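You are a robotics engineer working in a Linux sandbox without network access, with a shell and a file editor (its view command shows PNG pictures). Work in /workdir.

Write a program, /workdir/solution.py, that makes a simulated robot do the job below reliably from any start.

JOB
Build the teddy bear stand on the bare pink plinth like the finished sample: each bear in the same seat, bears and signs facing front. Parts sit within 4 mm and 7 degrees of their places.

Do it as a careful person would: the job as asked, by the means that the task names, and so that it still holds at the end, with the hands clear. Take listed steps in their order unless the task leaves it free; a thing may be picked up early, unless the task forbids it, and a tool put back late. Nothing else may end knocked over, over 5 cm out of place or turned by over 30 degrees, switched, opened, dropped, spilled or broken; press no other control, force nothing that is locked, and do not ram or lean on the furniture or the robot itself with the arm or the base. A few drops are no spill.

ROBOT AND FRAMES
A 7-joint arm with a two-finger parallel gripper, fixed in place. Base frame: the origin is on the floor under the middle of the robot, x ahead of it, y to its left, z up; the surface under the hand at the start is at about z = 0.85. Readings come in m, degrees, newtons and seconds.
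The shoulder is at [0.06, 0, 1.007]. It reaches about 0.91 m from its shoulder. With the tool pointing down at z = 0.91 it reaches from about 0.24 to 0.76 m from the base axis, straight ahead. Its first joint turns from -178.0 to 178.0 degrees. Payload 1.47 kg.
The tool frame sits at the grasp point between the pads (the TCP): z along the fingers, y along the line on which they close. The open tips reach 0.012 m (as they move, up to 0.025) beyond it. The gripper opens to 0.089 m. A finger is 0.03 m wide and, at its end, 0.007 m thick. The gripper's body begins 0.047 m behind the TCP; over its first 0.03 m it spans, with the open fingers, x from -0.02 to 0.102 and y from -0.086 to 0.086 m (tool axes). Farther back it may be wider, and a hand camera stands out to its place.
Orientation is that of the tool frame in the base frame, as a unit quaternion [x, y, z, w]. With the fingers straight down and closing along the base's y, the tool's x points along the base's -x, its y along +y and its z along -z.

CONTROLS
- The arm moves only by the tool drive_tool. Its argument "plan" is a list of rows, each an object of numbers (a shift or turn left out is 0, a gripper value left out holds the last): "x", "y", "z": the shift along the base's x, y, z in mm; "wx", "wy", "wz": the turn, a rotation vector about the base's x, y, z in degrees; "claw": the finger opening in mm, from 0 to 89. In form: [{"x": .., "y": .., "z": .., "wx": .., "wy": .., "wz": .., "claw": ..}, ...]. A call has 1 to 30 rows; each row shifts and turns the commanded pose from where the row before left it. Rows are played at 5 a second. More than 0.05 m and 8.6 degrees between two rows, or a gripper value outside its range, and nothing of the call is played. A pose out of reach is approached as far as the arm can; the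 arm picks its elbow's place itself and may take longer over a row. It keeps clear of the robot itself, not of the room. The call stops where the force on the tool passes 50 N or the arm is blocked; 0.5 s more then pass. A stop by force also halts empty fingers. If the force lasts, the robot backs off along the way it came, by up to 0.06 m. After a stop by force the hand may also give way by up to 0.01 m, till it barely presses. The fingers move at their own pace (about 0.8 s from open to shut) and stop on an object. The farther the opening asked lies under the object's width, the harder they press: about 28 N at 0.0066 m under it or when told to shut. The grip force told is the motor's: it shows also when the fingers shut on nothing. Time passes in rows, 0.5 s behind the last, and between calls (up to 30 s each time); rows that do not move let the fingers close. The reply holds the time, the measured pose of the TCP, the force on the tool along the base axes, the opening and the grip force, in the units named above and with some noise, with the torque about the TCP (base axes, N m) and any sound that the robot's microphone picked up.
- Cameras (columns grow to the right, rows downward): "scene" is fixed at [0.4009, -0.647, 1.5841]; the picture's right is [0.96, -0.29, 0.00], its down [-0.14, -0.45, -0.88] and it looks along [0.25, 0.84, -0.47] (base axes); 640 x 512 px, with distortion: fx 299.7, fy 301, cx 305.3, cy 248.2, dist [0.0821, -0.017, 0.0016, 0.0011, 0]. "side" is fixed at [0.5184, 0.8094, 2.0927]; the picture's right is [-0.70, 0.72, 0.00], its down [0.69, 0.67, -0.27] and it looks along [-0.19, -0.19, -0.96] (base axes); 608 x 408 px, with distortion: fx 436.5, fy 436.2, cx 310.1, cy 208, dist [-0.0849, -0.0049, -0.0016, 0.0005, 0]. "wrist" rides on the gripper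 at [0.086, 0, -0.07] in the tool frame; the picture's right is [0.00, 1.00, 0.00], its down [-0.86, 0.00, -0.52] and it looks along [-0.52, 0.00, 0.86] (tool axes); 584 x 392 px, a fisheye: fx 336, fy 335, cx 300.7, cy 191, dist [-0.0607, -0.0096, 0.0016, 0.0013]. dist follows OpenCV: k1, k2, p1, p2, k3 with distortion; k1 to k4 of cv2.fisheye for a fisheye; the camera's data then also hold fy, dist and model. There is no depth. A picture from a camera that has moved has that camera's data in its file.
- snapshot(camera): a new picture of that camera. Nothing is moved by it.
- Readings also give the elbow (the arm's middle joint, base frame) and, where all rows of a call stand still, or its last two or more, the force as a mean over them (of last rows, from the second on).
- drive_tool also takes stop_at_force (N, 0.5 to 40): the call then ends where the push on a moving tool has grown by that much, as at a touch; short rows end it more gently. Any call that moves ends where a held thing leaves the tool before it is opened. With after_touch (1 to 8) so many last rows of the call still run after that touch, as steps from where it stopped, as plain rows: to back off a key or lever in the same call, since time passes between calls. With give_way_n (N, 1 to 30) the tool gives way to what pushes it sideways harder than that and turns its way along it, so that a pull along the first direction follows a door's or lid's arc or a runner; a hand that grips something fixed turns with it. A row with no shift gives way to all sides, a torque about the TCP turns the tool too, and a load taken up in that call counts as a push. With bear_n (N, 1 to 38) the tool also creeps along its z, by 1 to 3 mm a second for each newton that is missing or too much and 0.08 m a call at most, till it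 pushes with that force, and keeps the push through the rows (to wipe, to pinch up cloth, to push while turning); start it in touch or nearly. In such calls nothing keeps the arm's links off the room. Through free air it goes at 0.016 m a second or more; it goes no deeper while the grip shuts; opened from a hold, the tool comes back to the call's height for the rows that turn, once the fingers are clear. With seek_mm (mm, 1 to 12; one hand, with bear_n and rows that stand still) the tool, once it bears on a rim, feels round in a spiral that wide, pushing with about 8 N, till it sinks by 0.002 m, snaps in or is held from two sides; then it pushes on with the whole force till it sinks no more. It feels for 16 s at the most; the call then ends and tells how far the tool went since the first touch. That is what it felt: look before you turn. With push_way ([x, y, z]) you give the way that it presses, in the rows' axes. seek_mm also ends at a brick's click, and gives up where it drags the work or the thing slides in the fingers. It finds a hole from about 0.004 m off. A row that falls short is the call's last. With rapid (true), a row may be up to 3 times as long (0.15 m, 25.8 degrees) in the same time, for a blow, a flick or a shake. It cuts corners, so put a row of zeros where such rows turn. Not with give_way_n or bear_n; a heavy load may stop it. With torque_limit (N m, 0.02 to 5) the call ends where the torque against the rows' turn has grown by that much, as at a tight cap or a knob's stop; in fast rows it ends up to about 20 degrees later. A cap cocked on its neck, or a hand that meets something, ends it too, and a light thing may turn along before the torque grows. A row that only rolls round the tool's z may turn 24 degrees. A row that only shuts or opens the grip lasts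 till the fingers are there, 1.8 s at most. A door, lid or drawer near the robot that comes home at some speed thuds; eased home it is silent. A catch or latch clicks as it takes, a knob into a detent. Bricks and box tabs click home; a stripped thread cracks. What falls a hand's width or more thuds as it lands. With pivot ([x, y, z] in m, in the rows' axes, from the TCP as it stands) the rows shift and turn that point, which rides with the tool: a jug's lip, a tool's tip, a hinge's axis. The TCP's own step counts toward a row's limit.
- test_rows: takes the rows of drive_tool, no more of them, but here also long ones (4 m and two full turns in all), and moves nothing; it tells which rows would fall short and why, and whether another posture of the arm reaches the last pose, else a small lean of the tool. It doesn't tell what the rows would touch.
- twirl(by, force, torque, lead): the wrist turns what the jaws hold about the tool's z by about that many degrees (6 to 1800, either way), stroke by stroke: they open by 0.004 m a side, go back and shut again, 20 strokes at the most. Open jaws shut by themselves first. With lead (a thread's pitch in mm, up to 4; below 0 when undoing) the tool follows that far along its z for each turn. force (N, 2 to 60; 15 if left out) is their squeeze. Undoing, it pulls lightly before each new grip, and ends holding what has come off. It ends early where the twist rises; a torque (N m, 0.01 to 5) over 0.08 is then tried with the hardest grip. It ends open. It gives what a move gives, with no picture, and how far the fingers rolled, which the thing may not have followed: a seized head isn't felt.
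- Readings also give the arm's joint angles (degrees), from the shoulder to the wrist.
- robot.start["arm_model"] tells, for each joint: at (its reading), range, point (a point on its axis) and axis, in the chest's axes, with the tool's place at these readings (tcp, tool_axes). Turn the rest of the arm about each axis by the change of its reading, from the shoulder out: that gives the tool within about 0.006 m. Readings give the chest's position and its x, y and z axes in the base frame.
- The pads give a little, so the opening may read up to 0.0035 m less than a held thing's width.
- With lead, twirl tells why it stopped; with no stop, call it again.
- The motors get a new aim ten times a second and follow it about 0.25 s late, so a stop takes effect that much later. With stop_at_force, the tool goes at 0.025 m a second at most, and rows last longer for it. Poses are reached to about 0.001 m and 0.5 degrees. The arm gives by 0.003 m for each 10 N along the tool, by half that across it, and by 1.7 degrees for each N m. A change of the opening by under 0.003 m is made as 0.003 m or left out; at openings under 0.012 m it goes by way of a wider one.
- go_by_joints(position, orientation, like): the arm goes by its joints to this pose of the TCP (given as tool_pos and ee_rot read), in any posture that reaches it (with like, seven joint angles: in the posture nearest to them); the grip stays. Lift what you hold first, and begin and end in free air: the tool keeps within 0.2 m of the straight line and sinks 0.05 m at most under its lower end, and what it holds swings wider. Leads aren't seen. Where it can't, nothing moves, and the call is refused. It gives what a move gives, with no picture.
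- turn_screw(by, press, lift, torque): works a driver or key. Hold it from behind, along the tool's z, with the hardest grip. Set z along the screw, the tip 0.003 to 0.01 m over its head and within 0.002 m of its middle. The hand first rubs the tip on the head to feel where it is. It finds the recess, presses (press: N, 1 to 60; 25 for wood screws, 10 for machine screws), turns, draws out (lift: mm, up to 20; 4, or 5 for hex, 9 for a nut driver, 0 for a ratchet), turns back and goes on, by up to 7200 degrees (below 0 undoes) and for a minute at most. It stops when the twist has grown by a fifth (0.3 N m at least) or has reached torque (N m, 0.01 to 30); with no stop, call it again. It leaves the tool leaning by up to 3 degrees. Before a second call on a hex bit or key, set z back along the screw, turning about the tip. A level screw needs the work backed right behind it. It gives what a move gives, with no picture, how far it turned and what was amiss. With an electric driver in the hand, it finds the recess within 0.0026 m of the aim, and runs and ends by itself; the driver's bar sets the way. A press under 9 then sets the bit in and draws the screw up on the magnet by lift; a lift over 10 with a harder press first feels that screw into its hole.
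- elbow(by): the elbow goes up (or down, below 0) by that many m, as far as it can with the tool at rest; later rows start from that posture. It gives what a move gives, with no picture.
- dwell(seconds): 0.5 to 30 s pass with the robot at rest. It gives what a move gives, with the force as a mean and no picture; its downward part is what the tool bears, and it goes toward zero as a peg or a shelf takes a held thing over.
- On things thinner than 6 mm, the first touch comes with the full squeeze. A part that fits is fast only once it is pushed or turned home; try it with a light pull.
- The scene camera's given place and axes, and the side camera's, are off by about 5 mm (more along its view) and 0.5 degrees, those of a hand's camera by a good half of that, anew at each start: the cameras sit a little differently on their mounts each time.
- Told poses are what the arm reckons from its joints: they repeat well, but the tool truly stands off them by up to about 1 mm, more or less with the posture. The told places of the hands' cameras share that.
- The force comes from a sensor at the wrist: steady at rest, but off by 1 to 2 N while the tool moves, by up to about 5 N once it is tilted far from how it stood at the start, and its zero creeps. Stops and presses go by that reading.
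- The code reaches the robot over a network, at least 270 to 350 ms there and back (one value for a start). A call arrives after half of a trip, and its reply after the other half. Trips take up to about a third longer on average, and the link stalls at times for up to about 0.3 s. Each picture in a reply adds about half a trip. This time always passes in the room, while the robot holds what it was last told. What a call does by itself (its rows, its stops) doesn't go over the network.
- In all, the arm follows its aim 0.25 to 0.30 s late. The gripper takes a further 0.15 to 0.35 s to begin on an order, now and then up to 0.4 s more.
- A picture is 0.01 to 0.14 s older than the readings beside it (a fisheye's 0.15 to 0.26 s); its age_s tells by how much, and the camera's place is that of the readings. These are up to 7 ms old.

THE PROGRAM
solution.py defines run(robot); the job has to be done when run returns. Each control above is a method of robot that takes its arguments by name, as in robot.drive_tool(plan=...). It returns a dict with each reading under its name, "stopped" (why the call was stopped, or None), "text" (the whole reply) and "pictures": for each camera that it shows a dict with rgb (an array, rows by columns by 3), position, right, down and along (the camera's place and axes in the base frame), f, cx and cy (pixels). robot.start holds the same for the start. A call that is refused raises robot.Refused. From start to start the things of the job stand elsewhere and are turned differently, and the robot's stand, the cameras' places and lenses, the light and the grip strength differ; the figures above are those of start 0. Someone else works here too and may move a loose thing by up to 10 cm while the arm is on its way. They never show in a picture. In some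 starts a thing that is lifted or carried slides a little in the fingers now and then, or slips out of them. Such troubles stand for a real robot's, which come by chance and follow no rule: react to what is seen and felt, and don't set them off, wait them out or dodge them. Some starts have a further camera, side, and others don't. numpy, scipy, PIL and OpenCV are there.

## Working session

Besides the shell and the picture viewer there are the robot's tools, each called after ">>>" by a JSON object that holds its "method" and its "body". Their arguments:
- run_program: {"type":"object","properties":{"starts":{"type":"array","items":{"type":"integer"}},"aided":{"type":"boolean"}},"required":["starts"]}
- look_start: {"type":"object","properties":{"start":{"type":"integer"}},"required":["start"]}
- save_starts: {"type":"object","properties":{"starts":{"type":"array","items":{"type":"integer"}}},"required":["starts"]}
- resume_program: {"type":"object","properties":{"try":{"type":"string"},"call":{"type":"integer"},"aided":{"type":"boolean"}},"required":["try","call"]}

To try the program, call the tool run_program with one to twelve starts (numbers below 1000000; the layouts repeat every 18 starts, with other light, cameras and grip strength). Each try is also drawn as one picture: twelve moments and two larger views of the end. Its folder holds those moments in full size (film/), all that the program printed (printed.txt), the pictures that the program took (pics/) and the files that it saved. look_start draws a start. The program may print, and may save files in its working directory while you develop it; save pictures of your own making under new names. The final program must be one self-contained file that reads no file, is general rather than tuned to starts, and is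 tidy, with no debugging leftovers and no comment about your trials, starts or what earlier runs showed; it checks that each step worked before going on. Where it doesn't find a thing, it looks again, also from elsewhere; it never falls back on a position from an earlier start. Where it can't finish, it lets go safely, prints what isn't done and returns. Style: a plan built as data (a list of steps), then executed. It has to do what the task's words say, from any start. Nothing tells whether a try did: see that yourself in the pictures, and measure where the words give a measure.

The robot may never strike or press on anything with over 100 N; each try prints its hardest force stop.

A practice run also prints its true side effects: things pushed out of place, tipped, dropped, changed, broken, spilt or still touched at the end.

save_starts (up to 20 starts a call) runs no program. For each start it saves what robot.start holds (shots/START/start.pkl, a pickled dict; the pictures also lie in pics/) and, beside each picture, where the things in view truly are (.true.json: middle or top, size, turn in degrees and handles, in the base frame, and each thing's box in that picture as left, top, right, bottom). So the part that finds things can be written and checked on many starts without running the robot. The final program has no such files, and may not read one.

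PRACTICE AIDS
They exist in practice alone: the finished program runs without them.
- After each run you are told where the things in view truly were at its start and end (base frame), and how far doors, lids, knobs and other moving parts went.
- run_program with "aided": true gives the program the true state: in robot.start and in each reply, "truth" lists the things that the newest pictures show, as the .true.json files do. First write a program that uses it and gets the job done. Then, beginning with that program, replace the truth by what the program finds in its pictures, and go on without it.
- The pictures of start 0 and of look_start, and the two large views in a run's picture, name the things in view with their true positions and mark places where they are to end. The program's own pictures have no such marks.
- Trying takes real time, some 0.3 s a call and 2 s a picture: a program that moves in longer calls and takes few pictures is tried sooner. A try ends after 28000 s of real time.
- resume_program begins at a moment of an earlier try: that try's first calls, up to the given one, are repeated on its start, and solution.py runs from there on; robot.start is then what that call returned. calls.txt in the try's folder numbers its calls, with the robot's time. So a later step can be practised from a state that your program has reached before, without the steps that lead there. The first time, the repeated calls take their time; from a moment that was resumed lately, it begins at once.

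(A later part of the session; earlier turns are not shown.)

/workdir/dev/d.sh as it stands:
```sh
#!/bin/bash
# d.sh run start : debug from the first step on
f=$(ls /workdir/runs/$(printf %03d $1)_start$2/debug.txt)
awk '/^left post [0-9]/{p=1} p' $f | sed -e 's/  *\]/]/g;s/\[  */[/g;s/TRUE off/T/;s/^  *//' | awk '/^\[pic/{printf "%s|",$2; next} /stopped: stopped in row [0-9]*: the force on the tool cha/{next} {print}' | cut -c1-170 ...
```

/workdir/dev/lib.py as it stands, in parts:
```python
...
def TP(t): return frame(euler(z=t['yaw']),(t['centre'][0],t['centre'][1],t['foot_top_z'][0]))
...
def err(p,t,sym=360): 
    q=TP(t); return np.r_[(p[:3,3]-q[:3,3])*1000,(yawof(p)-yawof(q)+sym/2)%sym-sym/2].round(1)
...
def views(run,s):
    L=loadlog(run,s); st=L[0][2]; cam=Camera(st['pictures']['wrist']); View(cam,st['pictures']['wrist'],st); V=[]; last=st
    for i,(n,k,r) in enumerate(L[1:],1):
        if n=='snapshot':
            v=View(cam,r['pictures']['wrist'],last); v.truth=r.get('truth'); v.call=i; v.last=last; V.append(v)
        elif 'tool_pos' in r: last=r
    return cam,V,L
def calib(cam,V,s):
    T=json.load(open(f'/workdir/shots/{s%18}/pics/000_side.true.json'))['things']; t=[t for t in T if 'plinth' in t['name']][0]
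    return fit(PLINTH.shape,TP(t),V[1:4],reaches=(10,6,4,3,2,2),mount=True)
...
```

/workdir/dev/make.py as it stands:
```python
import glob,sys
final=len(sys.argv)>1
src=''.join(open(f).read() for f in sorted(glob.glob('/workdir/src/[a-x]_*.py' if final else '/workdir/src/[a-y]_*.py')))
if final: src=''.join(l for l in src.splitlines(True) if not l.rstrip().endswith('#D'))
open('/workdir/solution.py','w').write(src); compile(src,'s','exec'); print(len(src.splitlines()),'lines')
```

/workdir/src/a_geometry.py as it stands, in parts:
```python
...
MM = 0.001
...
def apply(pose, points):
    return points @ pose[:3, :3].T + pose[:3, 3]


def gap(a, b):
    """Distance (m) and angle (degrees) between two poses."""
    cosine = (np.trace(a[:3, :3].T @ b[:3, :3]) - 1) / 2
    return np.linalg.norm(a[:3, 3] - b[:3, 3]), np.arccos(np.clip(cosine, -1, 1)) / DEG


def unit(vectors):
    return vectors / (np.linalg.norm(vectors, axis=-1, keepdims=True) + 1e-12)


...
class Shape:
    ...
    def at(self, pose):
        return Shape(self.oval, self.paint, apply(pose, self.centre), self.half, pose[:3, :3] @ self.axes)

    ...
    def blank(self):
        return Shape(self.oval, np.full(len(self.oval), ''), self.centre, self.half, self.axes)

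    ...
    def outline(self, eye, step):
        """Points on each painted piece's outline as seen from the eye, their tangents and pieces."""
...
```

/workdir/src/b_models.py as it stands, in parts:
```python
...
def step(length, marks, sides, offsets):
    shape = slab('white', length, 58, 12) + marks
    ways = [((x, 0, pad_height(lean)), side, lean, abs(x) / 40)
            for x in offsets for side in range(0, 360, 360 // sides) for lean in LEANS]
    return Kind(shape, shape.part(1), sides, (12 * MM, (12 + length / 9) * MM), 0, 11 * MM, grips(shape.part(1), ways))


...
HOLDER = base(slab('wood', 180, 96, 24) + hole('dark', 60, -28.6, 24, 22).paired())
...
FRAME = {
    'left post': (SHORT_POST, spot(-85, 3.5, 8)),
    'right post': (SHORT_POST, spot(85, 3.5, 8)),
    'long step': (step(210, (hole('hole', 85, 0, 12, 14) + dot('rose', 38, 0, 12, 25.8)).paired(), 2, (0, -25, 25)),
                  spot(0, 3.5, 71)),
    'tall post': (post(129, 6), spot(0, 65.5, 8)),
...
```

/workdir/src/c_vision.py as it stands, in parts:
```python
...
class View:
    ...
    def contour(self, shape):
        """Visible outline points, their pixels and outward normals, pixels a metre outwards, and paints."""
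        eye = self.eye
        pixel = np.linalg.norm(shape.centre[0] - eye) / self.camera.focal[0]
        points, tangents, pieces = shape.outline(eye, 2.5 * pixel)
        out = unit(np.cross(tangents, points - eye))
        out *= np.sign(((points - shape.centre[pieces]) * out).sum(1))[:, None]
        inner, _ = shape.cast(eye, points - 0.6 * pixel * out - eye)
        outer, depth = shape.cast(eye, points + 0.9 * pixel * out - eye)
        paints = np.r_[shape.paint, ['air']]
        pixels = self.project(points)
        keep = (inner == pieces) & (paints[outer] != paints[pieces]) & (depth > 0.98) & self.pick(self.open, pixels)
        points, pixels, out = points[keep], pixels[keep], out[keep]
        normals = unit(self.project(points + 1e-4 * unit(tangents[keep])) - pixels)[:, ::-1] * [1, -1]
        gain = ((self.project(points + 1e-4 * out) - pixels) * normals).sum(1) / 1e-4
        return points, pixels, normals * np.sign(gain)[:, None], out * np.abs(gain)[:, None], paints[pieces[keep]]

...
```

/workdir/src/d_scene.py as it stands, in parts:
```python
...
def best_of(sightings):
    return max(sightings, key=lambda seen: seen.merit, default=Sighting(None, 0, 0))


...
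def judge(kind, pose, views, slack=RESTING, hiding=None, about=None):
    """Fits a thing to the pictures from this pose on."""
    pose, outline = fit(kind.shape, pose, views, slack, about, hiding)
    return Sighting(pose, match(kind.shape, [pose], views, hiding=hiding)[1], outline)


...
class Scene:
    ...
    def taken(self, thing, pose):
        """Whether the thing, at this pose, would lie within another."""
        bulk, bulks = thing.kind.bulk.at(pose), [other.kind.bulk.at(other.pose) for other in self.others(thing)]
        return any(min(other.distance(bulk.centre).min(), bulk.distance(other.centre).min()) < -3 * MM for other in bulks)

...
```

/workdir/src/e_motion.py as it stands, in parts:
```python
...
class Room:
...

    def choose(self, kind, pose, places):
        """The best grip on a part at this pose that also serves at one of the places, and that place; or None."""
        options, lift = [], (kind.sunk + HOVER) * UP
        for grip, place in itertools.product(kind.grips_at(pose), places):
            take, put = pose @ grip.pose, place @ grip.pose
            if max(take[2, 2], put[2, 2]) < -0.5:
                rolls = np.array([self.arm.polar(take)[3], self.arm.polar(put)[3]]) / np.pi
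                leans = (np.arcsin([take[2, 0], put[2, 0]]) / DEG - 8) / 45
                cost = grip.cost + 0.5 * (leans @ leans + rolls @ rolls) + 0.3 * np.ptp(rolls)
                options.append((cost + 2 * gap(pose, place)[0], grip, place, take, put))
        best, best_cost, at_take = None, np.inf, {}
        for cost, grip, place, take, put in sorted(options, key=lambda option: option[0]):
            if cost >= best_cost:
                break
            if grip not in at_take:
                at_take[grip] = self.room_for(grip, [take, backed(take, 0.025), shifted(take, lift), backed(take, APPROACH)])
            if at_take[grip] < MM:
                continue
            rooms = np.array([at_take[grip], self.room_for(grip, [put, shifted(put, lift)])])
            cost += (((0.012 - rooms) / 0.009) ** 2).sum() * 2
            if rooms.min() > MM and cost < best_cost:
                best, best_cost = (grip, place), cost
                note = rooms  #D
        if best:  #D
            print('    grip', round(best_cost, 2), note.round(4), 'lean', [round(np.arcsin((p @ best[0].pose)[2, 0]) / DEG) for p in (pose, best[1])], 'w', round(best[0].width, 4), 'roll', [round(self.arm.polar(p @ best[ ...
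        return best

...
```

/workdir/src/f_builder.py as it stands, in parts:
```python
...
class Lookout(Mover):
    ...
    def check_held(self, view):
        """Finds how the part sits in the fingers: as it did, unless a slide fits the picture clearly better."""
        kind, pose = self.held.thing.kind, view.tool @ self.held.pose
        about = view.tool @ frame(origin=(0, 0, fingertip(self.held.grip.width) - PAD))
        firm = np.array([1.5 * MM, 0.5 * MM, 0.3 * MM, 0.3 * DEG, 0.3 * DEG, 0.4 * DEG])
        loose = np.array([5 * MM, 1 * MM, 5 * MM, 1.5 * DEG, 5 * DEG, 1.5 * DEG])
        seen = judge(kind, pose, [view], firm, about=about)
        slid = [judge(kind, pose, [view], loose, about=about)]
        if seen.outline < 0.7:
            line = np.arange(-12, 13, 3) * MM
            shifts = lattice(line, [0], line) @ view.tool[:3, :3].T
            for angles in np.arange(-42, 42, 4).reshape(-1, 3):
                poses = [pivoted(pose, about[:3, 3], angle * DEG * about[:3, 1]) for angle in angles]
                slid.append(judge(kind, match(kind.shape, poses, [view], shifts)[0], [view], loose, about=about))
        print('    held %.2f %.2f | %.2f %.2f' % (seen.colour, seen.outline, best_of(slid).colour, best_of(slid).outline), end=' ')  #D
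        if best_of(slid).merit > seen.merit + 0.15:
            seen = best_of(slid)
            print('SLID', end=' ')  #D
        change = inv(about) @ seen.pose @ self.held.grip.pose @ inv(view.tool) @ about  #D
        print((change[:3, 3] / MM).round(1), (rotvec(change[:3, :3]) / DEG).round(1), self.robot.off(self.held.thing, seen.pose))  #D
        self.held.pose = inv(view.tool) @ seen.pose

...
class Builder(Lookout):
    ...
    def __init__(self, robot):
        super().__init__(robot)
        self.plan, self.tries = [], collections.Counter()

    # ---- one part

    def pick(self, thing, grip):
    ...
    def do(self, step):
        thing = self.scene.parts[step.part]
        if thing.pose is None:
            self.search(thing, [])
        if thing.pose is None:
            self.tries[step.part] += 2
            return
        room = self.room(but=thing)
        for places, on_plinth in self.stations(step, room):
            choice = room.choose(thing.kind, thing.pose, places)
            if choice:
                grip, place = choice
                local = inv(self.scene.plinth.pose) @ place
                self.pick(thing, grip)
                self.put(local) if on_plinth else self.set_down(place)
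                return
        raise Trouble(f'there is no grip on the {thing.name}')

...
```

View /tmp/m.png

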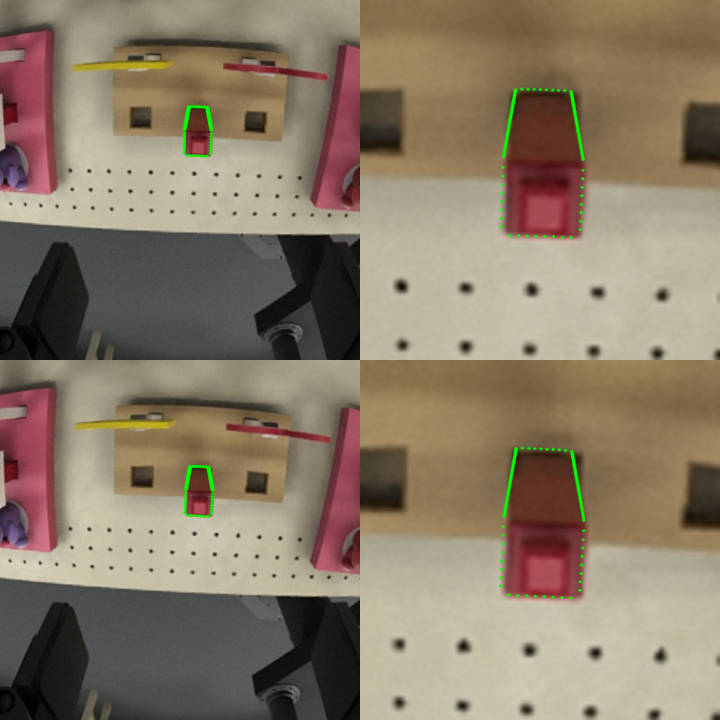

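```bash
cd /workdir && for s in 2 11; do bash dev/d.sh 24 $s | grep -B9 -A8 "SLID"; echo ======; done; python dev/score.py 24
```

```text
23|check left post 0.34 0.53 moved 0.4 mm 0.5 deg T [-0.3  0.4  0.3] yaw -0.1 tilt 0
route 0.0 1.13 0.01
24|check left post 0.55 0.57 moved 0.8 mm 0.5 deg T [-1.1  0.3  0.3] yaw 0.4 tilt 0
25|check left post 0.65 0.94 moved 0.4 mm 0.1 deg T [-1.2 -0.1  0.3] yaw 0.5 tilt 0
grip 0.02 0.02 27.7 [-0.6, -0.4, 0.4]
route 0.089 0.957 0.01
26|plinth 0.7 [0.  -0.3  0.5] 0.06
27|held 0.40 0.94 | 0.35 0.90 [-0.2  0.4 -0.2] [0.1  0.2 -0.] T [-1.3 -0.4 -0.1] yaw -0.2 tilt 0
plinth 0.7 [-0.  -0.3  0.5] 0.05
28|held 0.34 0.71 | 0.37 0.94 SLID [3.7  0.5 -3.3] [1.1 -1.6  0.2] T [0.7 -0.3  4.4] yaw -0.1 tilt 0
plinth 0.7 [-0.2 -0.5  0.5] 0.03
29|held 0.37 0.88 | 0.32 0.96 [3.5  0.8 -3.2] [0.8 -1.6  0.1] T [0.3 -0.4  4.2] yaw 0.3 tilt 1
plinth 0.71 [-0.3 -0.3  0.7] 0.07
seated 3.3 [0.1, 0.2, 1.5]
30|check left post 0.77 0.87 moved 0.7 mm 0.3 deg T [-1.2 -0.3  0.9] yaw 0.8 tilt 0
right post 168.9
grip 2.13 [0.012  0.0119] lean [-24, -24] w 0.02 roll [-164, -12]
route 0.015 1.13 0.01
======
grip 0.89 [0.0111 0.012] lean [8, 8] w 0.0423 roll [51, -15]
route 0.0 1.13 0.01
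75|check pink bear 0.67 0.65 moved 1.0 mm 1.0 deg T [3.6  0.9 -0.2] yaw -0.0 tilt 0
route 0.0 1.13 0.01
76|check pink bear 0.66 0.8 moved 1.4 mm 0.4 deg T [2.6 0.  0.1] yaw -0.4 tilt 0
77|check pink bear 0.68 0.8 moved 0.6 mm 1.2 deg T [2.5 -0.4  0.5] yaw -1.6 tilt 0
grip 0.0432 0.0423 28.1 [-0.1, 0.0, 0.3]
route 0.09 1.029 0.01
78|plinth 0.89 [0.1 0.9 0.1] 0.08
79|held 0.48 0.73 | 0.51 0.88 SLID [1.   0.4 -1.9] [-0.3  0.1 -1.] T [1.8 0.5 2.1] yaw -0.6 tilt 1
plinth 0.85 [-0.1 -0.1  0.] 0.05
80|held 0.49 0.83 | 0.50 0.83 [1.   0.4 -1.9] [-0.3  0.  -1.1] T [1.1 1.2 2.3] yaw -0.5 tilt 1
plinth 0.85 [-0.2  0.1  0.] 0.04
seated 0.3 [0.2, -0.1, 0.7]
81|check pink bear 0.7 0.78 moved 0.2 mm 2.5 deg T [1.7 0.5 1.6] yaw -0.1 tilt 0
white bear 434.6
grip 0.79 [0.012 0.011] lean [8, 8] w 0.0423 roll [108, -7]
route 0.0 1.13 0.01
======
024_start0 | worst 546.4mm 18deg tall post(0, 65.5) 293.5mm 3deg square step(0, 65.5) 546.4mm 18deg pocket bear(0, 65.5) 91.7mm 1deg | seated 10 plinth min 0.69 clock 641.6
      tall post: the tall post is not where it was
      tall post: the tall post is not where it was
      tall post: the tall post is not where it was
      tall post: the tall post is not where it was
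      tall post: the tall post is not where it was
      tall post: the tall post is not where it was
      tall post: the tall post is not where it was
      Not in place: tall post, square step, brown bear.
024_start2 | worst 556.5mm 37deg tall post(0, 65.5) 271.2mm 1deg square step(0, 65.5) 556.5mm 37deg pocket bear(0, 65.5) 91.3mm 0deg | seated 10 plinth min 0.7 clock 741.4
      held 0.34 0.71 | 0.37 0.94 SLID [ 3.7  0.5 -3.3] [ 1.1 -1.6  0.2] TRUE off [ 0.7 -0.3  4.4] yaw -0.1 tilt 0
      yellow bear: the yellow bear is not as it was
      found yellow bear 0.59 0.63 TRUE off [ 1.4  0.8 -0.7] yaw 0.6 tilt 0
      tall post: the tall post is not where it was
      tall post: the tall post is not where it was
      tall post: the tall post is not where it was
      tall post: the tall post is not where it was
      tall post: the tall post is not where it was
      tall post: the tall post is not where it was
      tall post: the tall post is not where it was
      heart sign: the heart sign is not where it was
      Not in place: tall post, square step, brown bear.
024_start11 | worst 1.5mm 3deg | seated 14 plinth min 0.68 clock 674.6
      held 0.48 0.73 | 0.51 0.88 SLID [ 1.   0.4 -1.9] [-0.3  0.1 -1. ] TRUE off [1.8 0.5 2.1] yaw -0.6 tilt 1
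```

```bash
cd /workdir && python - <<'E'
import re
def sub(f,a,b):
    s=open(f).read(); assert s.count(a)==1,(f,a,s.count(a)); open(f,'w').write(s.replace(a,b))
sub('src/c_vision.py',"""        points, tangents, pieces = shape.outline(eye, 2.5 * pixel)
        out = unit(np.cross(tangents, points - eye))
""","""        points, tangents, pieces = shape.outline(eye, 2.2 * pixel)
        out = np.cross(unit(tangents), unit(points - eye))
        spaced = np.diff(np.cumsum(np.linalg.norm(out, axis=1)).astype(int), prepend=0) > 0
        points, tangents, pieces, out = points[spaced], tangents[spaced], pieces[spaced], unit(out[spaced])
""")
sub('src/f_builder.py',"""        print('    held %.2f %.2f | %.2f %.2f' % (seen.colour, seen.outline, best_of(slid).colour, best_of(slid).outline), end=' ')  #D
        if best_of(slid).merit > seen.merit + 0.15:
            seen = best_of(slid)
""","""        slid = best_of(slid)
        risen = max(0, (apply(slid.pose, kind.middle) - apply(pose, kind.middle))[2])
        print('    held %.2f %.2f | %.2f %.2f' % (seen.colour, seen.outline, slid.colour, slid.outline), end=' ')  #D
        if slid.merit > seen.merit + 0.15 + min(0.2, 0.05 * risen / MM):
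            seen = slid
""")
sub('src/e_motion.py','''    def choose(self, kind, pose, places):
        """The best grip on a part at this pose that also serves at one of the places, and that place; or None."""
''','''    def choose(self, kind, pose, places, tried):
        """The best grip on a part at this pose that also serves at one of the places, and that place; or None.

        Grips like those tried, which are poses of the tool, come later.
        """
''')
sub('src/e_motion.py',"""                options.append((cost + 2""","""                cost += sum(1.5 * np.exp(-np.square(np.divide(gap(take, old), (0.03, 25))).sum()) for old in tried)
                options.append((cost + 2""")
sub('src/f_builder.py',"""room.choose(thing.kind, thing.pose, places)""","""room.choose(thing.kind, thing.pose, places, self.taken[step.part])""")
sub('src/f_builder.py',"""                self.pick(thing, grip)
""","""                self.taken[step.part].append(thing.pose @ grip.pose)
                self.pick(thing, grip)
""")
sub('src/f_builder.py',"""        self.plan, self.tries = [], collections.Counter()
""","""        self.plan, self.tries = [], collections.Counter()
        self.taken = collections.defaultdict(list)  # for each part, the tool's poses in which it was to be taken
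""")
E
cat dev/t10.py; cat > /tmp/a.py <<'E'
exec(open('/workdir/dev/lib.py').read())
for s,ix in ((0,(80,84,92,96,100)),):
  cam,V,L=views(24,s); print(calib(cam,V,s)[1])
  for i in ix:
    v=V[i]; t=[t for t in v.truth if t['name']=='tall post'][0]
    h=[t for t in v.truth if t['name']=='post holder'][0]
    seen=judge(FRAME['tall post'][0],TP(t),[v],hiding=HOLDER.shape.at(TP(h)).blank()); print(seen.colour,seen.outline,err(seen.pose,t,90))
E
python /tmp/a.py
```

```text
exec(open('dev/lib.py').read())
import io,contextlib
NAMES=Logged.NAMES
for s in map(int,sys.argv[1:]):
    cam,V,T=load('007',s); t=[t for t in T if 'plinth' in t['name']][0]
    sc=Scene(); sc.plinth.pose,o=fit(PLINTH.shape,TP(t),best_views(np.array(t['centre']),V,4),reaches=(10,6,4,3,2,2),mount=True)
    ts=[t for t in T if 'sample' in t['name']]
    pts=[p for p in blobs('plinth',TABLE+SAMPLE.patch[0],SAMPLE.patch[1],V)[:3] if np.linalg.norm(p-sc.plinth.middle)>.18]
    seen=sight(SAMPLE,turns(frame(origin=(*pts[0][:2],TABLE)),range(0,360,20)),best_views(pts[0],V),.15); sc.sample.pose=seen.pose
    out=[f'{s} sample {seen.colour:.2f}/{seen.outline:.2f}']; t0=time.time()
    for th in sc.things[2:]:
        with contextlib.redirect_stdout(io.StringIO()): ls=sc.leads(th,V)
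        name=NAMES.get(th.name,'pocket bear' if 'bear' in th.name else th.name)
        def e(l):
            t=min((t for t in T if t['name']==name),key=lambda t:np.linalg.norm(TP(t)[:3,3]-l.pose[:3,3])); return err(l.pose,t,360/th.kind.sides if th.name!='holder' else 180)
        if not ls: out.append(f'{th.name} NONE'); continue
        bad=np.abs(e(ls[0])[:3]).max()>3.5 or abs(e(ls[0])[3])>6
        if bad or not ls[0].certain: out.append(f'{th.name} '+' '.join(f'{l.colour:.2f}/{l.outline:.2f}'+('' if np.abs(e(l)[:3]).max()<3.5 and abs(e(l)[3])<6 else f'X{e(l)}' if l is ls[0] else 'x') for l in ls[:3]))
        elif len(ls)>1 and ls[1].merit>.6: out.append(f'({th.name} false {ls[1].colour:.2f}/{ls[1].outline:.2f})')
        if ls[0].likely: th.pose=ls[0].pose
    sc.carve(V)
    print(' | '.join(out),round(time.time()-t0),'s bare',len(sc.bare),flush=True)
0.8854226
0.2390137382482732 0.5253089 [-0.1 -0.9  0.   0.9]
0.21411806344847978 0.524661 [-0.  -0.8  0.   0.5]
0.22271715781658408 0.53863025 [ 0.1 -0.6  0.   0. ]
0.2194185893623212 0.5150739 [ 0.1 -0.9  0.   0.5]
0.22227699783464686 0.51992863 [ 0.2 -0.6  0.   0.9]
```

```bash
cd /workdir && python dev/make.py
```

```text
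1711 lines
```

>>> {"method": "run_program", "body": {"starts": [0,3,5,7,8,12], "aided": true}}

```text
start 0: the program ran to its end; ended at 837 s after 485 calls; force stops 0; side effects: none; picture: runs/025_start0/film.png
truly, at the start (base frame, m): bear stand plinth middle [0.286, 0.435, 0.863], turned -49.0 degrees; short post middle [0.338, 0.719, 0.887], turned 58.0 degrees; short post middle [0.355, 0.565, 0.887], turned 158.0 degrees; tall post middle [0.092, 0.643, 0.92], turned -45.0 degrees; long step middle [0.028, 0.578, 0.856], turned -49.0 degrees; square step middle [0.674, 0.068, 0.856], turned 59.0 degrees; heart sign middle [0.169, 0.651, 0.936], turned -45.0 degrees; sale sign middle [0.101, 0.719, 0.943], turned -45.0 degrees; pocket bear middle [0.538, 0.075, 0.887], turned -31.0 degrees; pocket bear middle [0.572, 0.277, 0.887], turned -25.0 degrees; pocket bear middle [0.367, 0.237, 0.887], turned -29.0 degrees; pocket bear middle [0.627, 0.182, 0.887], turned -53.0 degrees; pocket bear middle [0.454, 0.196, 0.887], turned -79.0 degrees; pocket bear middle [0.507, 0.349, 0.887], turned -26.0 degrees; little teddy bear middle [0.539, 0.495, 0.907]; little teddy bear middle [0.671, 0.378, 0.907]
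truly, at the end (base frame, m): bear stand plinth middle [0.286, 0.435, 0.863], turned -49.0 degrees; short post middle [0.233, 0.502, 0.895], turned 41.0 degrees; short post middle [0.345, 0.374, 0.895], turned 131.0 degrees; tall post middle [0.336, 0.478, 0.922], turned -49.0 degrees; long step middle [0.289, 0.438, 0.927], turned -49.0 degrees; square step middle [0.336, 0.479, 0.982], turned 131.0 degrees; heart sign middle [0.274, 0.558, 0.938], turned -49.0 degrees; sale sign middle [0.406, 0.407, 0.945], turned -49.0 degrees; pocket bear middle [0.334, 0.478, 1.025], turned -48.0 degrees; pocket bear middle [0.263, 0.465, 0.97], turned -49.0 degrees; pocket bear middle [0.313, 0.408, 0.97], turned -49.0 degrees; pocket bear middle [0.657, 0.208, 0.869], turned -148.0 degrees; pocket bear middle [0.241, 0.396, 0.913], turned -49.0 degrees; pocket bear middle [0.292, 0.335, 0.913], turned -49.0 degrees; little teddy bear middle [0.539, 0.495, 0.907]; post holder middle [0.112, 0.662, 0.862], turned -45.0 degrees
Not in place: red bear.
cpu 88 pics 156 None

start 3: the program ran to its end; ended at 633 s after 355 calls; force stops 0; side effects: none; picture: runs/025_start3/film.png
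truly, at the start (base frame, m): bear stand plinth middle [0.385, 0.401, 0.863], turned -45.0 degrees; short post middle [0.343, 0.689, 0.887], turned 169.0 degrees; short post middle [0.098, 0.524, 0.887], turned -35.0 degrees; tall post middle [0.215, 0.608, 0.92], turned -52.0 degrees; long step middle [0.154, 0.55, 0.856], turned -44.0 degrees; square step middle [0.744, 0.013, 0.856], turned -134.0 degrees; heart sign middle [0.292, 0.607, 0.936], turned -52.0 degrees; sale sign middle [0.232, 0.682, 0.943], turned -52.0 degrees; pocket bear middle [0.633, 0.074, 0.887], turned -28.0 degrees; pocket bear middle [0.651, 0.216, 0.887], turned -41.0 degrees; pocket bear middle [0.488, 0.199, 0.887], turned -26.0 degrees; pocket bear middle [0.768, 0.14, 0.887], turned -80.0 degrees; pocket bear middle [0.554, 0.128, 0.887], turned -55.0 degrees; pocket bear middle [0.608, 0.321, 0.887], turned -42.0 degrees; little teddy bear middle [0.645, 0.46, 0.907]; post holder middle [0.237, 0.625, 0.862], turned -52.0 degrees
truly, at the end (base frame, m): bear stand plinth middle [0.385, 0.401, 0.863], turned -45.0 degrees; short post middle [0.343, 0.689, 0.887], turned 169.0 degrees; short post middle [0.328, 0.464, 0.895], turned -45.0 degrees; tall post middle [0.432, 0.448, 0.922], turned -44.0 degrees; long step middle [0.154, 0.55, 0.856], turned -44.0 degrees; square step middle [0.432, 0.449, 0.982], turned -45.0 degrees; heart sign middle [0.365, 0.523, 0.938], turned -45.0 degrees; sale sign middle [0.507, 0.381, 0.945], turned -45.0 degrees; pocket bear middle [0.431, 0.447, 1.025], turned -44.0 degrees; pocket bear middle [0.651, 0.216, 0.887], turned -41.0 degrees; pocket bear middle [0.488, 0.199, 0.887], turned -26.0 degrees; pocket bear middle [0.285, 0.415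, 0.913], turned -45.0 degrees; pocket bear middle [0.342, 0.358, 0.913], turned -45.0 degrees; pocket bear middle [0.399, 0.302, 0.913], turned -45.0 degrees; post holder middle [0.237, 0.625, 0.862], turned -52.0 degrees; little teddy bear middle [0.645, 0.46, 0.907]
Not in place: right post, long step, pink bear, white bear.
cpu 99 pics 113 None

start 5: the program ran to its end; ended at 620 s after 337 calls; force stops 0; side effects: none; picture: runs/025_start5/film.png
truly, at the start (base frame, m): bear stand plinth middle [0.277, 0.427, 0.863], turned -50.0 degrees; short post middle [0.031, 0.786, 0.887], turned 35.0 degrees; short post middle [0.287, 0.647, 0.887], turned -157.0 degrees; tall post middle [0.124, 0.653, 0.92], turned -45.0 degrees; long step middle [0.038, 0.599, 0.856], turned 146.0 degrees; square step middle [0.626, 0.025, 0.856], turned -108.0 degrees; heart sign middle [0.201, 0.661, 0.936], turned -45.0 degrees; sale sign middle [0.133, 0.729, 0.943], turned -45.0 degrees; pocket bear middle [0.535, 0.071, 0.887], turned -34.0 degrees; pocket bear middle [0.532, 0.256, 0.887], turned -47.0 degrees; pocket bear middle [0.398, 0.231, 0.887], turned -26.0 degrees; pocket bear middle [0.605, 0.206, 0.887], turned 142.0 degrees; pocket bear middle [0.454, 0.17, 0.887], turned -41.0 degrees; pocket bear middle [0.506, 0.357, 0.887], turned -65.0 degrees; little teddy bear middle [0.539, 0.495, 0.907]; little teddy bear middle [0.671, 0.378, 0.907]
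truly, at the end (base frame, m): bear stand plinth middle [0.277, 0.427, 0.863], turned -50.0 degrees; short post middle [0.031, 0.786, 0.887], turned 35.0 degrees; short post middle [0.334, 0.364, 0.895], turned 130.0 degrees; tall post middle [0.327, 0.469, 0.922], turned -50.0 degrees; long step middle [0.038, 0.599, 0.856], turned 146.0 degrees; square step middle [0.328, 0.469, 0.982], turned -50.0 degrees; heart sign middle [0.268, 0.55, 0.938], turned -50.0 degrees; sale sign middle [0.396, 0.396, 0.945], turned -50.0 degrees; pocket bear middle [0.327, 0.468, 1.025], turned -51.0 degrees; pocket bear middle [0.532, 0.256, 0.887], turned -47.0 degrees; pocket bear middle [0.398, 0.231, 0.887], turned -26.0 degrees; pocket bear middle [0.179, 0.449, 0.913], turned -51.0 degrees; pocket bear middle [0.231, 0.388, 0.913], turned -50.0 degrees; pocket bear middle [0.281, 0.326, 0.913], turned -50.0 degrees; post holder middle [0.144, 0.673, 0.862], turned -45.0 degrees; little teddy bear middle [0.539, 0.495, 0.907]
Not in place: left post, long step, pink bear, white bear.
cpu 95 pics 107 None

start 7: the program ran to its end; ended at 1277 s after 720 calls; force stops 0; side effects: none; picture: runs/025_start7/film.png
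truly, at the start (base frame, m): bear stand plinth middle [0.384, 0.334, 0.863], turned -137.0 degrees; short post middle [0.24, 0.374, 0.887], turned 49.0 degrees; short post middle [0.341, 0.522, 0.887], turned 106.0 degrees; tall post middle [0.203, 0.586, 0.92], turned -49.0 degrees; long step middle [0.137, 0.488, 0.856], turned -50.0 degrees; square step middle [0.811, 0.171, 0.856], turned 28.0 degrees; heart sign middle [0.28, 0.589, 0.936], turned -49.0 degrees; sale sign middle [0.217, 0.661, 0.943], turned -49.0 degrees; pocket bear middle [0.675, -0.027, 0.887], turned -36.0 degrees; pocket bear middle [0.673, 0.172, 0.887], turned -88.0 degrees; pocket bear middle [0.483, 0.173, 0.887], turned -85.0 degrees; pocket bear middle [0.75, 0.045, 0.887], turned -62.0 degrees; pocket bear middle [0.625, 0.082, 0.887], turned -44.0 degrees; pocket bear middle [0.566, 0.228, 0.887], turned -78.0 degrees; little teddy bear middle [0.645, 0.389, 0.907]
truly, at the end (base frame, m): bear stand plinth middle [0.384, 0.334, 0.863], turned -137.0 degrees; short post middle [0.323, 0.274, 0.895], turned 42.0 degrees; short post middle [0.449, 0.39, 0.895], turned 43.0 degrees; tall post middle [0.428, 0.286, 0.922], turned -137.0 degrees; long step middle [0.386, 0.332, 0.927], turned -137.0 degrees; square step middle [0.428, 0.286, 0.982], turned 132.0 degrees; heart sign middle [0.506, 0.35, 0.938], turned -137.0 degrees; sale sign middle [0.47, 0.135, 0.872], turned -90.0 degrees; pocket bear middle [0.428, 0.286, 1.025], turned -137.0 degrees; pocket bear middle [0.414, 0.358, 0.97], turned -138.0 degrees; pocket bear middle [0.358, 0.307, 0.97], turned -137.0 degrees; pocket bear middle [0.4, 0.434, 0.913], turned -138.0 degrees; pocket bear middle [0.646, 0.061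, 0.869], turned 30.0 degrees; pocket bear middle [0.284, 0.325, 0.913], turned -137.0 degrees; little teddy bear middle [0.645, 0.389, 0.907]; post holder middle [0.225, 0.604, 0.862], turned -49.0 degrees
Not in place: yellow bear, sale sign.
cpu 149 pics 232 None

start 8: the program ran to its end; ended at 1212 s after 683 calls; force stops 0; side effects: none; picture: runs/025_start8/film.png
truly, at the start (base frame, m): bear stand plinth middle [0.412, 0.345, 0.863], turned -43.0 degrees; short post middle [0.389, 0.579, 0.887], turned -50.0 degrees; short post middle [0.385, 0.64, 0.887], turned -112.0 degrees; tall post middle [0.229, 0.516, 0.92], turned -40.0 degrees; long step middle [0.151, 0.456, 0.856], turned -49.0 degrees; square step middle [0.762, -0.143, 0.856], turned 19.0 degrees; heart sign middle [0.304, 0.531, 0.936], turned -40.0 degrees; sale sign middle [0.231, 0.593, 0.943], turned -40.0 degrees; pocket bear middle [0.669, -0.037, 0.887], turned -10.0 degrees; pocket bear middle [0.663, 0.15, 0.887], turned -18.0 degrees; pocket bear middle [0.519, 0.147, 0.887], turned -25.0 degrees; pocket bear middle [0.786, 0.107, 0.887], turned -27.0 degrees; pocket bear middle [0.618, 0.047, 0.887], turned -78.0 degrees; pocket bear middle [0.602, 0.222, 0.887], turned -49.0 degrees
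truly, at the end (base frame, m): bear stand plinth middle [0.512, 0.264, 0.863], turned -45.0 degrees; short post middle [0.455, 0.327, 0.895], turned -135.0 degrees; short post middle [0.575, 0.207, 0.895], turned -135.0 degrees; tall post middle [0.602, 0.332, 0.923], turned -57.0 degrees; long step middle [0.517, 0.312, 0.882], turned -56.0 degrees; square step middle [0.762, -0.143, 0.856], turned 19.0 degrees; heart sign middle [0.304, 0.531, 0.936], turned -40.0 degrees; sale sign middle [0.634, 0.244, 0.945], turned -45.0 degrees; pocket bear middle [0.669, -0.037, 0.887], turned -10.0 degrees; pocket bear middle [0.663, 0.15, 0.887], turned -18.0 degrees; pocket bear middle [0.573, 0.099, 0.887], turned -16.0 degrees; pocket bear middle [0.413, 0.279, 0.913], turned -45.0 degrees; pocket bear middle [0.469, 0.223, 0.913], turned -46.0 degrees; pocket bear middle [0.526, 0.164, 0.913], turned -45.0 degrees; little teddy bear middle [0.65, 0.387, 0.907]; little teddy bear middle [0.777, 0.272, 0.907]
Not in place: left post, long step, pink bear, white bear, tall post, square step, heart sign, brown bear.
cpu 238 pics 219 None

start 12: the program ran to its end; ended at 1161 s after 580 calls; force stops 0; side effects: none; picture: runs/025_start12/film.png
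truly, at the start (base frame, m): bear stand plinth middle [0.31, 0.428, 0.863], turned -42.0 degrees; short post middle [0.182, 0.553, 0.887], turned -74.0 degrees; short post middle [0.176, 0.725, 0.887], turned -83.0 degrees; tall post middle [0.112, 0.643, 0.92], turned -45.0 degrees; long step middle [0.045, 0.576, 0.856], turned -46.0 degrees; square step middle [0.704, 0.08, 0.856], turned 2.0 degrees; heart sign middle [0.189, 0.651, 0.936], turned -45.0 degrees; sale sign middle [0.121, 0.719, 0.943], turned -45.0 degrees; pocket bear middle [0.543, 0.099, 0.887], turned -37.0 degrees; pocket bear middle [0.565, 0.272, 0.887], turned -33.0 degrees; pocket bear middle [0.4, 0.236, 0.887], turned -24.0 degrees; pocket bear middle [0.664, 0.227, 0.887], turned -71.0 degrees; pocket bear middle [0.476, 0.191, 0.887], turned -51.0 degrees; pocket bear middle [0.457, 0.301, 0.887], turned -54.0 degrees; little teddy bear middle [0.671, 0.378, 0.907]; tester cap middle [0.785, 0.247, 0.951], turned -45.0 degrees
truly, at the end (base frame, m): bear stand plinth middle [0.31, 0.428, 0.863], turned -42.0 degrees; short post middle [0.249, 0.488, 0.895], turned -131.0 degrees; short post middle [0.176, 0.725, 0.887], turned -83.0 degrees; tall post middle [0.354, 0.477, 0.922], turned -42.0 degrees; long step middle [0.045, 0.576, 0.856], turned -46.0 degrees; square step middle [0.354, 0.478, 0.982], turned 48.0 degrees; heart sign middle [0.284, 0.549, 0.938], turned -42.0 degrees; sale sign middle [0.433, 0.415, 0.945], turned -42.0 degrees; pocket bear middle [0.353, 0.477, 1.025], turned -42.0 degrees; pocket bear middle [0.565, 0.272, 0.887], turned -33.0 degrees; pocket bear middle [0.4, 0.236, 0.887], turned -24.0 degrees; pocket bear middle [0.209, 0.435, 0.913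], turned -42.0 degrees; pocket bear middle [0.27, 0.383, 0.913], turned -42.0 degrees; pocket bear middle [0.329, 0.33, 0.913], turned -42.0 degrees; little teddy bear middle [0.539, 0.495, 0.907]; post holder middle [0.132, 0.663, 0.862], turned -45.0 degrees
Not in place: right post, long step, pink bear, white bear.
cpu 365 pics 188 None
```

```bash
cd /workdir; python dev/score.py 25 40
```

```text
025_start0 | worst 79.9mm 1deg pocket bear(-80, -60) 79.9mm 0deg | seated 18 plinth min 0.62 clock 836.1
      [call 176 stopped: stopped in row 8: the held thing left the too]
      [call 176 ['heard: thud']]
      red bear: stopped in row 8: the held thing left the tool; the commanded pose is now the measured one
      found red bear 0.55 0.55 TRUE off [ 0.8 -0.1  0.3] yaw -0.3 tilt 105
      Not in place: red bear.
025_start3 | worst 284.6mm 1deg short post(85, 3.5) 169.9mm 0deg long step(0, 3.5) 284.6mm 1deg pocket bear(-38, 3.5) 90.9mm 1deg pocket bear(38, 3.5) 90.9mm 1deg | seated 9 plinth min 0.64 clock 631.9
      right post: there is no grip on the right post
      right post: there is no grip on the right post
      right post: there is no grip on the right post
      right post: there is no grip on the right post
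      right post: there is no grip on the right post
      right post: there is no grip on the right post
      right post: there is no grip on the right post
      Not in place: right post, long step, pink bear, white bear.
025_start5 | worst 303.8mm 16deg short post(-85, 3.5) 169.9mm 0deg long step(0, 3.5) 303.8mm 16deg pocket bear(-38, 3.5) 90.9mm 1deg pocket bear(38, 3.5) 90.3mm 1deg | seated 9 plinth min 0.61 clock 619.7
      left post: there is no grip on the left post
      left post: there is no grip on the left post
      left post: there is no grip on the left post
      left post: there is no grip on the left post
      left post: there is no grip on the left post
      left post: there is no grip on the left post
      left post: there is no grip on the left post
      Not in place: left post, long step, pink bear, white bear.
025_start7 | worst 153.9mm 79deg sale sign(100, 71.5) 153.9mm 79deg pocket bear(0, -60) 79.3mm 0deg | seated 21 plinth min 0.64 clock 1276.0
      [call 145 stopped: stopped in row 8: the held thing left the too]
      [call 145 ['heard: thud']]
      yellow bear: stopped in row 8: the held thing left the tool; the commanded pose is now the measured one
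      found yellow bear 0.7 0.57 TRUE off [-0.1  0.2  1.7] yaw 0.2 tilt 105
      held 0.68 0.62 | 0.74 0.84 SLID [-0.8  0.6  0.8] [ 0.8 -4.8  2.3] TRUE off [-0.1  0.   1. ] yaw -0.0 tilt 109
      held 0.53 0.21 | 0.65 0.66 SLID [0.9 0.2 2.7] [ -0.6 -15.7  -1.4] TRUE off [1.4 0.8 0.1] yaw -0.7 tilt 91
      held 0.44 0.24 | 0.47 0.64 SLID [-14.    0.4   6.1] [  0.9 -20.2  -0.7] TRUE off [-1.7  2.3 -2.8] yaw 0.1 tilt
      held 0.48 0.57 | 0.48 0.78 SLID [-8.2  0.6  1.2] [ 0.4 -4.5 -0.4] TRUE off [ 0.2 -0.3 -1.2] yaw -0.4 tilt 86
      pink bear: the pink bear is not where it was
      found pink bear 0.57 0.64 TRUE off [ 1.   0.9 -0.4] yaw -1.3 tilt 0
      held 0.10 0.69 | 0.23 0.93 SLID [ 3.5  0.8 19.1] [  0.5 -46.9  -0.5] TRUE off [-33.9 -31.9   0.2] yaw 1.1 tilt
      sale sign: the sale sign has turned too far in the fingers
      Not in place: yellow bear, sale sign.
025_start8 | worst 512.7mm 48deg long step(0, 3.5) 64.1mm 11deg tall post(0, 65.5) 48.8mm 48deg square step(0, 65.5) 512.7mm 26deg heart sign(-100, 71.5) 237.8mm 5deg pocket bear(-38, 3.5) 92.4mm 1deg pocket bear(38, 3.5) 93.6mm 1deg pocket bear(0, 65.5) 167.8mm 1deg | seated 8 plinth min 0.09 clock 1211.8
      held -0.05 0.24 | 0.03 0.40 SLID [9.7 0.5 4.9] [-0.2 -1.2  0.3] TRUE off [ 55.3 -53.1  -0.8] yaw 0.4 tilt 0
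      long step: nothing bears the long step
      plinth again 0.22 0.58 (np.float64(0.12939597181299997), np.float64(1.8965341720831443))
      tall post: the arm fell short
      found long step 0.7 0.94 TRUE off [ 0.9 -0.4 -0.4] yaw -0.1 tilt 0
      found tall post 0.51 0.85 TRUE off [-6.  -4.2 -8.6] yaw 8.9 tilt 48
      found white bear 0.58 0.61 TRUE off [ 0.3  1.5 -2.9] yaw 0.3 tilt 0
      long step: there is no grip on the long step
      long step: there is no grip on the long step
      long step: there is no grip on the long step
      long step: there is no grip on the long step
      long step: there is no grip on the long step
      long step: there is no grip on the long step
      Not in place: left post, long step, pink bear, white bear, tall post, square step, heart sign, brown bear.
025_start12 | worst 312.5mm 4deg short post(85, 3.5) 170.5mm 1deg long step(0, 3.5) 312.5mm 4deg pocket bear(-38, 3.5) 90.6mm 0deg pocket bear(38, 3.5) 91.3mm 0deg | seated 9 plinth min 0.68 clock 1160.5
      right post: there is no grip on the right post
      right post: there is no grip on the right post
      found heart sign 0.25 0.5 TRUE off [-2.6 -4.4  4.2] yaw 0.2 tilt 0
      right post: there is no grip on the right post
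      found heart sign 0.35 0.54 TRUE off [-0.7 -0.6  4.6] yaw 0.4 tilt 0
      right post: there is no grip on the right post
      right post: there is no grip on the right post
      right post: there is no grip on the right post
      right post: there is no grip on the right post
      Not in place: right post, long step, pink bear, white bear.
```

```bash
cd /workdir && bash dev/d.sh 25 8 | head -90
```

```text
left post 100.1
grip 0.56 [0.012 0.012] lean [8, 8] w 0.02 roll [69, -7]
19|check left post 0.33 0.63 moved 0.5 mm 0.5 deg T [0.2 -0.8  0.] yaw -0.9 tilt 0
route 0.06 1.13 0.0046
20|check left post 0.48 0.75 moved 0.8 mm 1.4 deg T [1.  -1.2  0.] yaw 0.5 tilt 0
21|check left post 0.68 0.88 moved 0.4 mm 0.0 deg T [1.  -1.6 -0.] yaw 0.6 tilt 0
grip 0.0201 0.02 28.2 [-0.2, 0.6, -0.2]
route 0.06 1.002 0.01
22|plinth 0.75 [-0.2 -0.   0.5] 0.1
23|held 0.40 0.85 | 0.40 0.87 [0.8 0.2 0.] [0.  0.1 0.] T [0.6 -0.3  0.1] yaw 0.2 tilt 0
plinth 0.75 [0.  0.1 0.1] 0.02
24|held 0.37 0.91 | 0.37 0.89 [0.7  0.3 -0.] [-0.   0.   0.1] T [0.7 -1.4  0.4] yaw 0.2 tilt 0
plinth 0.77 [0.  -0.3  0.1] 0.02
seated 0.3 [-0.3, -0.2, 1.3]
25|check left post 0.69 0.92 moved 0.2 mm 0.3 deg T [0.6 -1.2 -0.2] yaw 0.4 tilt 0
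right post 134.3
grip 0.77 [0.012 0.012] lean [16, 16] w 0.02 roll [4, 12]
route 0.015 1.13 0.01
26|check right post 0.52 0.79 moved 0.2 mm 1.0 deg T [0.4 -0.3  0.1] yaw -0.1 tilt 0
route 0.0 1.13 0.01
27|check right post 0.51 0.74 moved 0.2 mm 0.1 deg T [0.1 -0.2  0.1] yaw 0.0 tilt 0
28|check right post 0.67 0.91 moved 0.6 mm 0.0 deg T [0.1 -0.9  0.1] yaw -0.0 tilt 0
grip 0.0201 0.02 28.0 [-0.2, -0.3, 0.6]
route 0.12 0.987 0.01
29|plinth 0.83 [-0.6 -0.1 -0.4] 0.11
30|held 0.33 0.95 | 0.32 0.93 [-0.1  0.6 -0.] [-0.2  0.  -0.] T [0.3 -1.3  0.] yaw 0.1 tilt 0
plinth 0.82 [0.2 0.1 0.] 0.02
31|held 0.36 0.95 | 0.37 0.94 [-0.1  0.5 -0.] [-0.2  0.   0.] T [-0.2 -0.9 -0.6] yaw 0.0 tilt 0
plinth 0.8 [0.1 -0.   0.1] 0.01
seated 0.2 [-0.4, -0.4, 1.8]
32|check right post 0.78 0.95 moved 0.4 mm 0.3 deg T [-0.3 -0.9 -0.3] yaw 0.3 tilt 0
long step 170.0
grip 1.17 [0.011 0.012] lean [24, 24] w 0.058 roll [-128, -88]
route 0.015 1.13 0.01
33|check long step 0.74 0.99 moved 0.3 mm 0.1 deg T [1.  -0.5 -0.2] yaw 0.2 tilt 0
route 0.0 1.13 0.01
34|check long step 0.69 0.99 moved 0.5 mm 0.0 deg T [0.8 -0.  -0.2] yaw 0.2 tilt 0
35|check long step -0.0 0.36 moved 1.1 mm 0.2 deg T [43.9 -50.1  -0.3] yaw -0.0 tilt 0
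grip 0.0579 0.058 27.2 [-0.6, -0.1, 0.5]
route 0.09 0.974 0.01
36|plinth 0.89 [0.1 0.3 0.1] 0.01
37|held -0.04 0.24 | 0.02 0.38 [0.5 0.4 0.1] [-0.1  0.   0.1] T [48.1 -45.5   0.1] yaw 0.7 tilt 0
plinth 0.87 [0.  0.1 0.] 0.01
38|held -0.05 0.24 | 0.03 0.40 SLID [9.7 0.5 4.9] [-0.2 -1.2  0.3] T [55.3 -53.1  -0.8] yaw 0.4 tilt 0
plinth 0.88 [0.3 0.1 0.1] 0.0
39|held 0.02 0.39 | 0.02 0.41 [9.8 0.5 4.9] [-0.2 -1.2  0.3] T [55.8 -51.8   1.3] yaw 0.1 tilt 1
plinth 0.88 [-0.1  0.1 -0.2] 0.03
seated -7.3 [0.2, 0.1, 3.2]
long step: nothing bears the long step
route 0.0 1.13 0.01
40|41|42|plinth 0.8 [-0.  -0.3  0.] 0.03
check left post -0.14 0.08 moved 2.8 mm 11.5 deg T [0.8 -4.5 -0.4] yaw 11.8 tilt 4
check right post 0.46 0.77 moved 0.2 mm 1.1 deg T [-0.  -0.5 -0.1] yaw -0.8 tilt 0
left post [0.454 0.39  0.895] 0 0 0
left post [0.458 0.39  0.885] 0 0 0
left post [0.222 0.526 0.895] 0 0 0
left post [0.214 0.534 0.887] -0.27 0.29 0
left post [0.214 0.534 0.885] -0.27 0.29 0
left post [0.322 0.606 0.887] -0.21 0.4 128
left post [0.314 0.618 0.865] 0.07 0.4 91
left post [0.198 0.586 0.885] -0.12 0.29 3
left post [0.306 0.65  0.865] 0.29 0.4 83
left post [0.266 0.666 0.887] 0.3 0.4 106
left post [0.262 0.69  0.865] 0.28 0.4 19
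left post [0.29  0.706 0.865] 0.34 0.4 94
left post [0.114 0.602 0.865] -0.21 0.11 6
left post [0.15  0.694 0.865] 0 0 0
left post [0.702 0.29  0.865] 0 0 0
left post [0.766 0.262 0.865] 0.32 0.4 36
left post [0.81  0.23  0.865] 0.22 0.4 93
left post [0.754 0.122 0.887] 0.42 0.28 0
left post [0.826 0.098 0.865] 0 0 0
43|44|45|left post [0.271 0.679 0.849] 0 0 0
46|47|48|left post [0.774 0.27  0.872] 0 0 0
49|50|51|left post [0.272 0.667 0.864] 0 0 0
52|53|54|left post [0.35  0.41  0.885] 0 0 0
left post [0.35  0.414 0.887] 0 0 0
left post [0.346 0.418 0.895] 0 0 0
left post [0.402 0.402 0.885] 0 0 0
left post [0.406 0.398 0.895] 0 0 0
left post [0.318 0.446 0.865] 0 0 0
left post [0.35  0.478 0.865] 0 0 0
left post [0.454 0.394 0.895] 0 0 0
left post [0.454 0.394 0.887] 0 0 0
left post [0.458 0.394 0.885] 0 0 0
left post [0.226 0.486 0.865] -0.2 0.2 0
left post [0.53  0.33  0.885] 0 0 0
left post [0.174 0.55  0.895] 0 0 0
left post [0.17  0.554 0.885] 0 0 0
left post [0.302 0.654 0.865] 0 0 0
```

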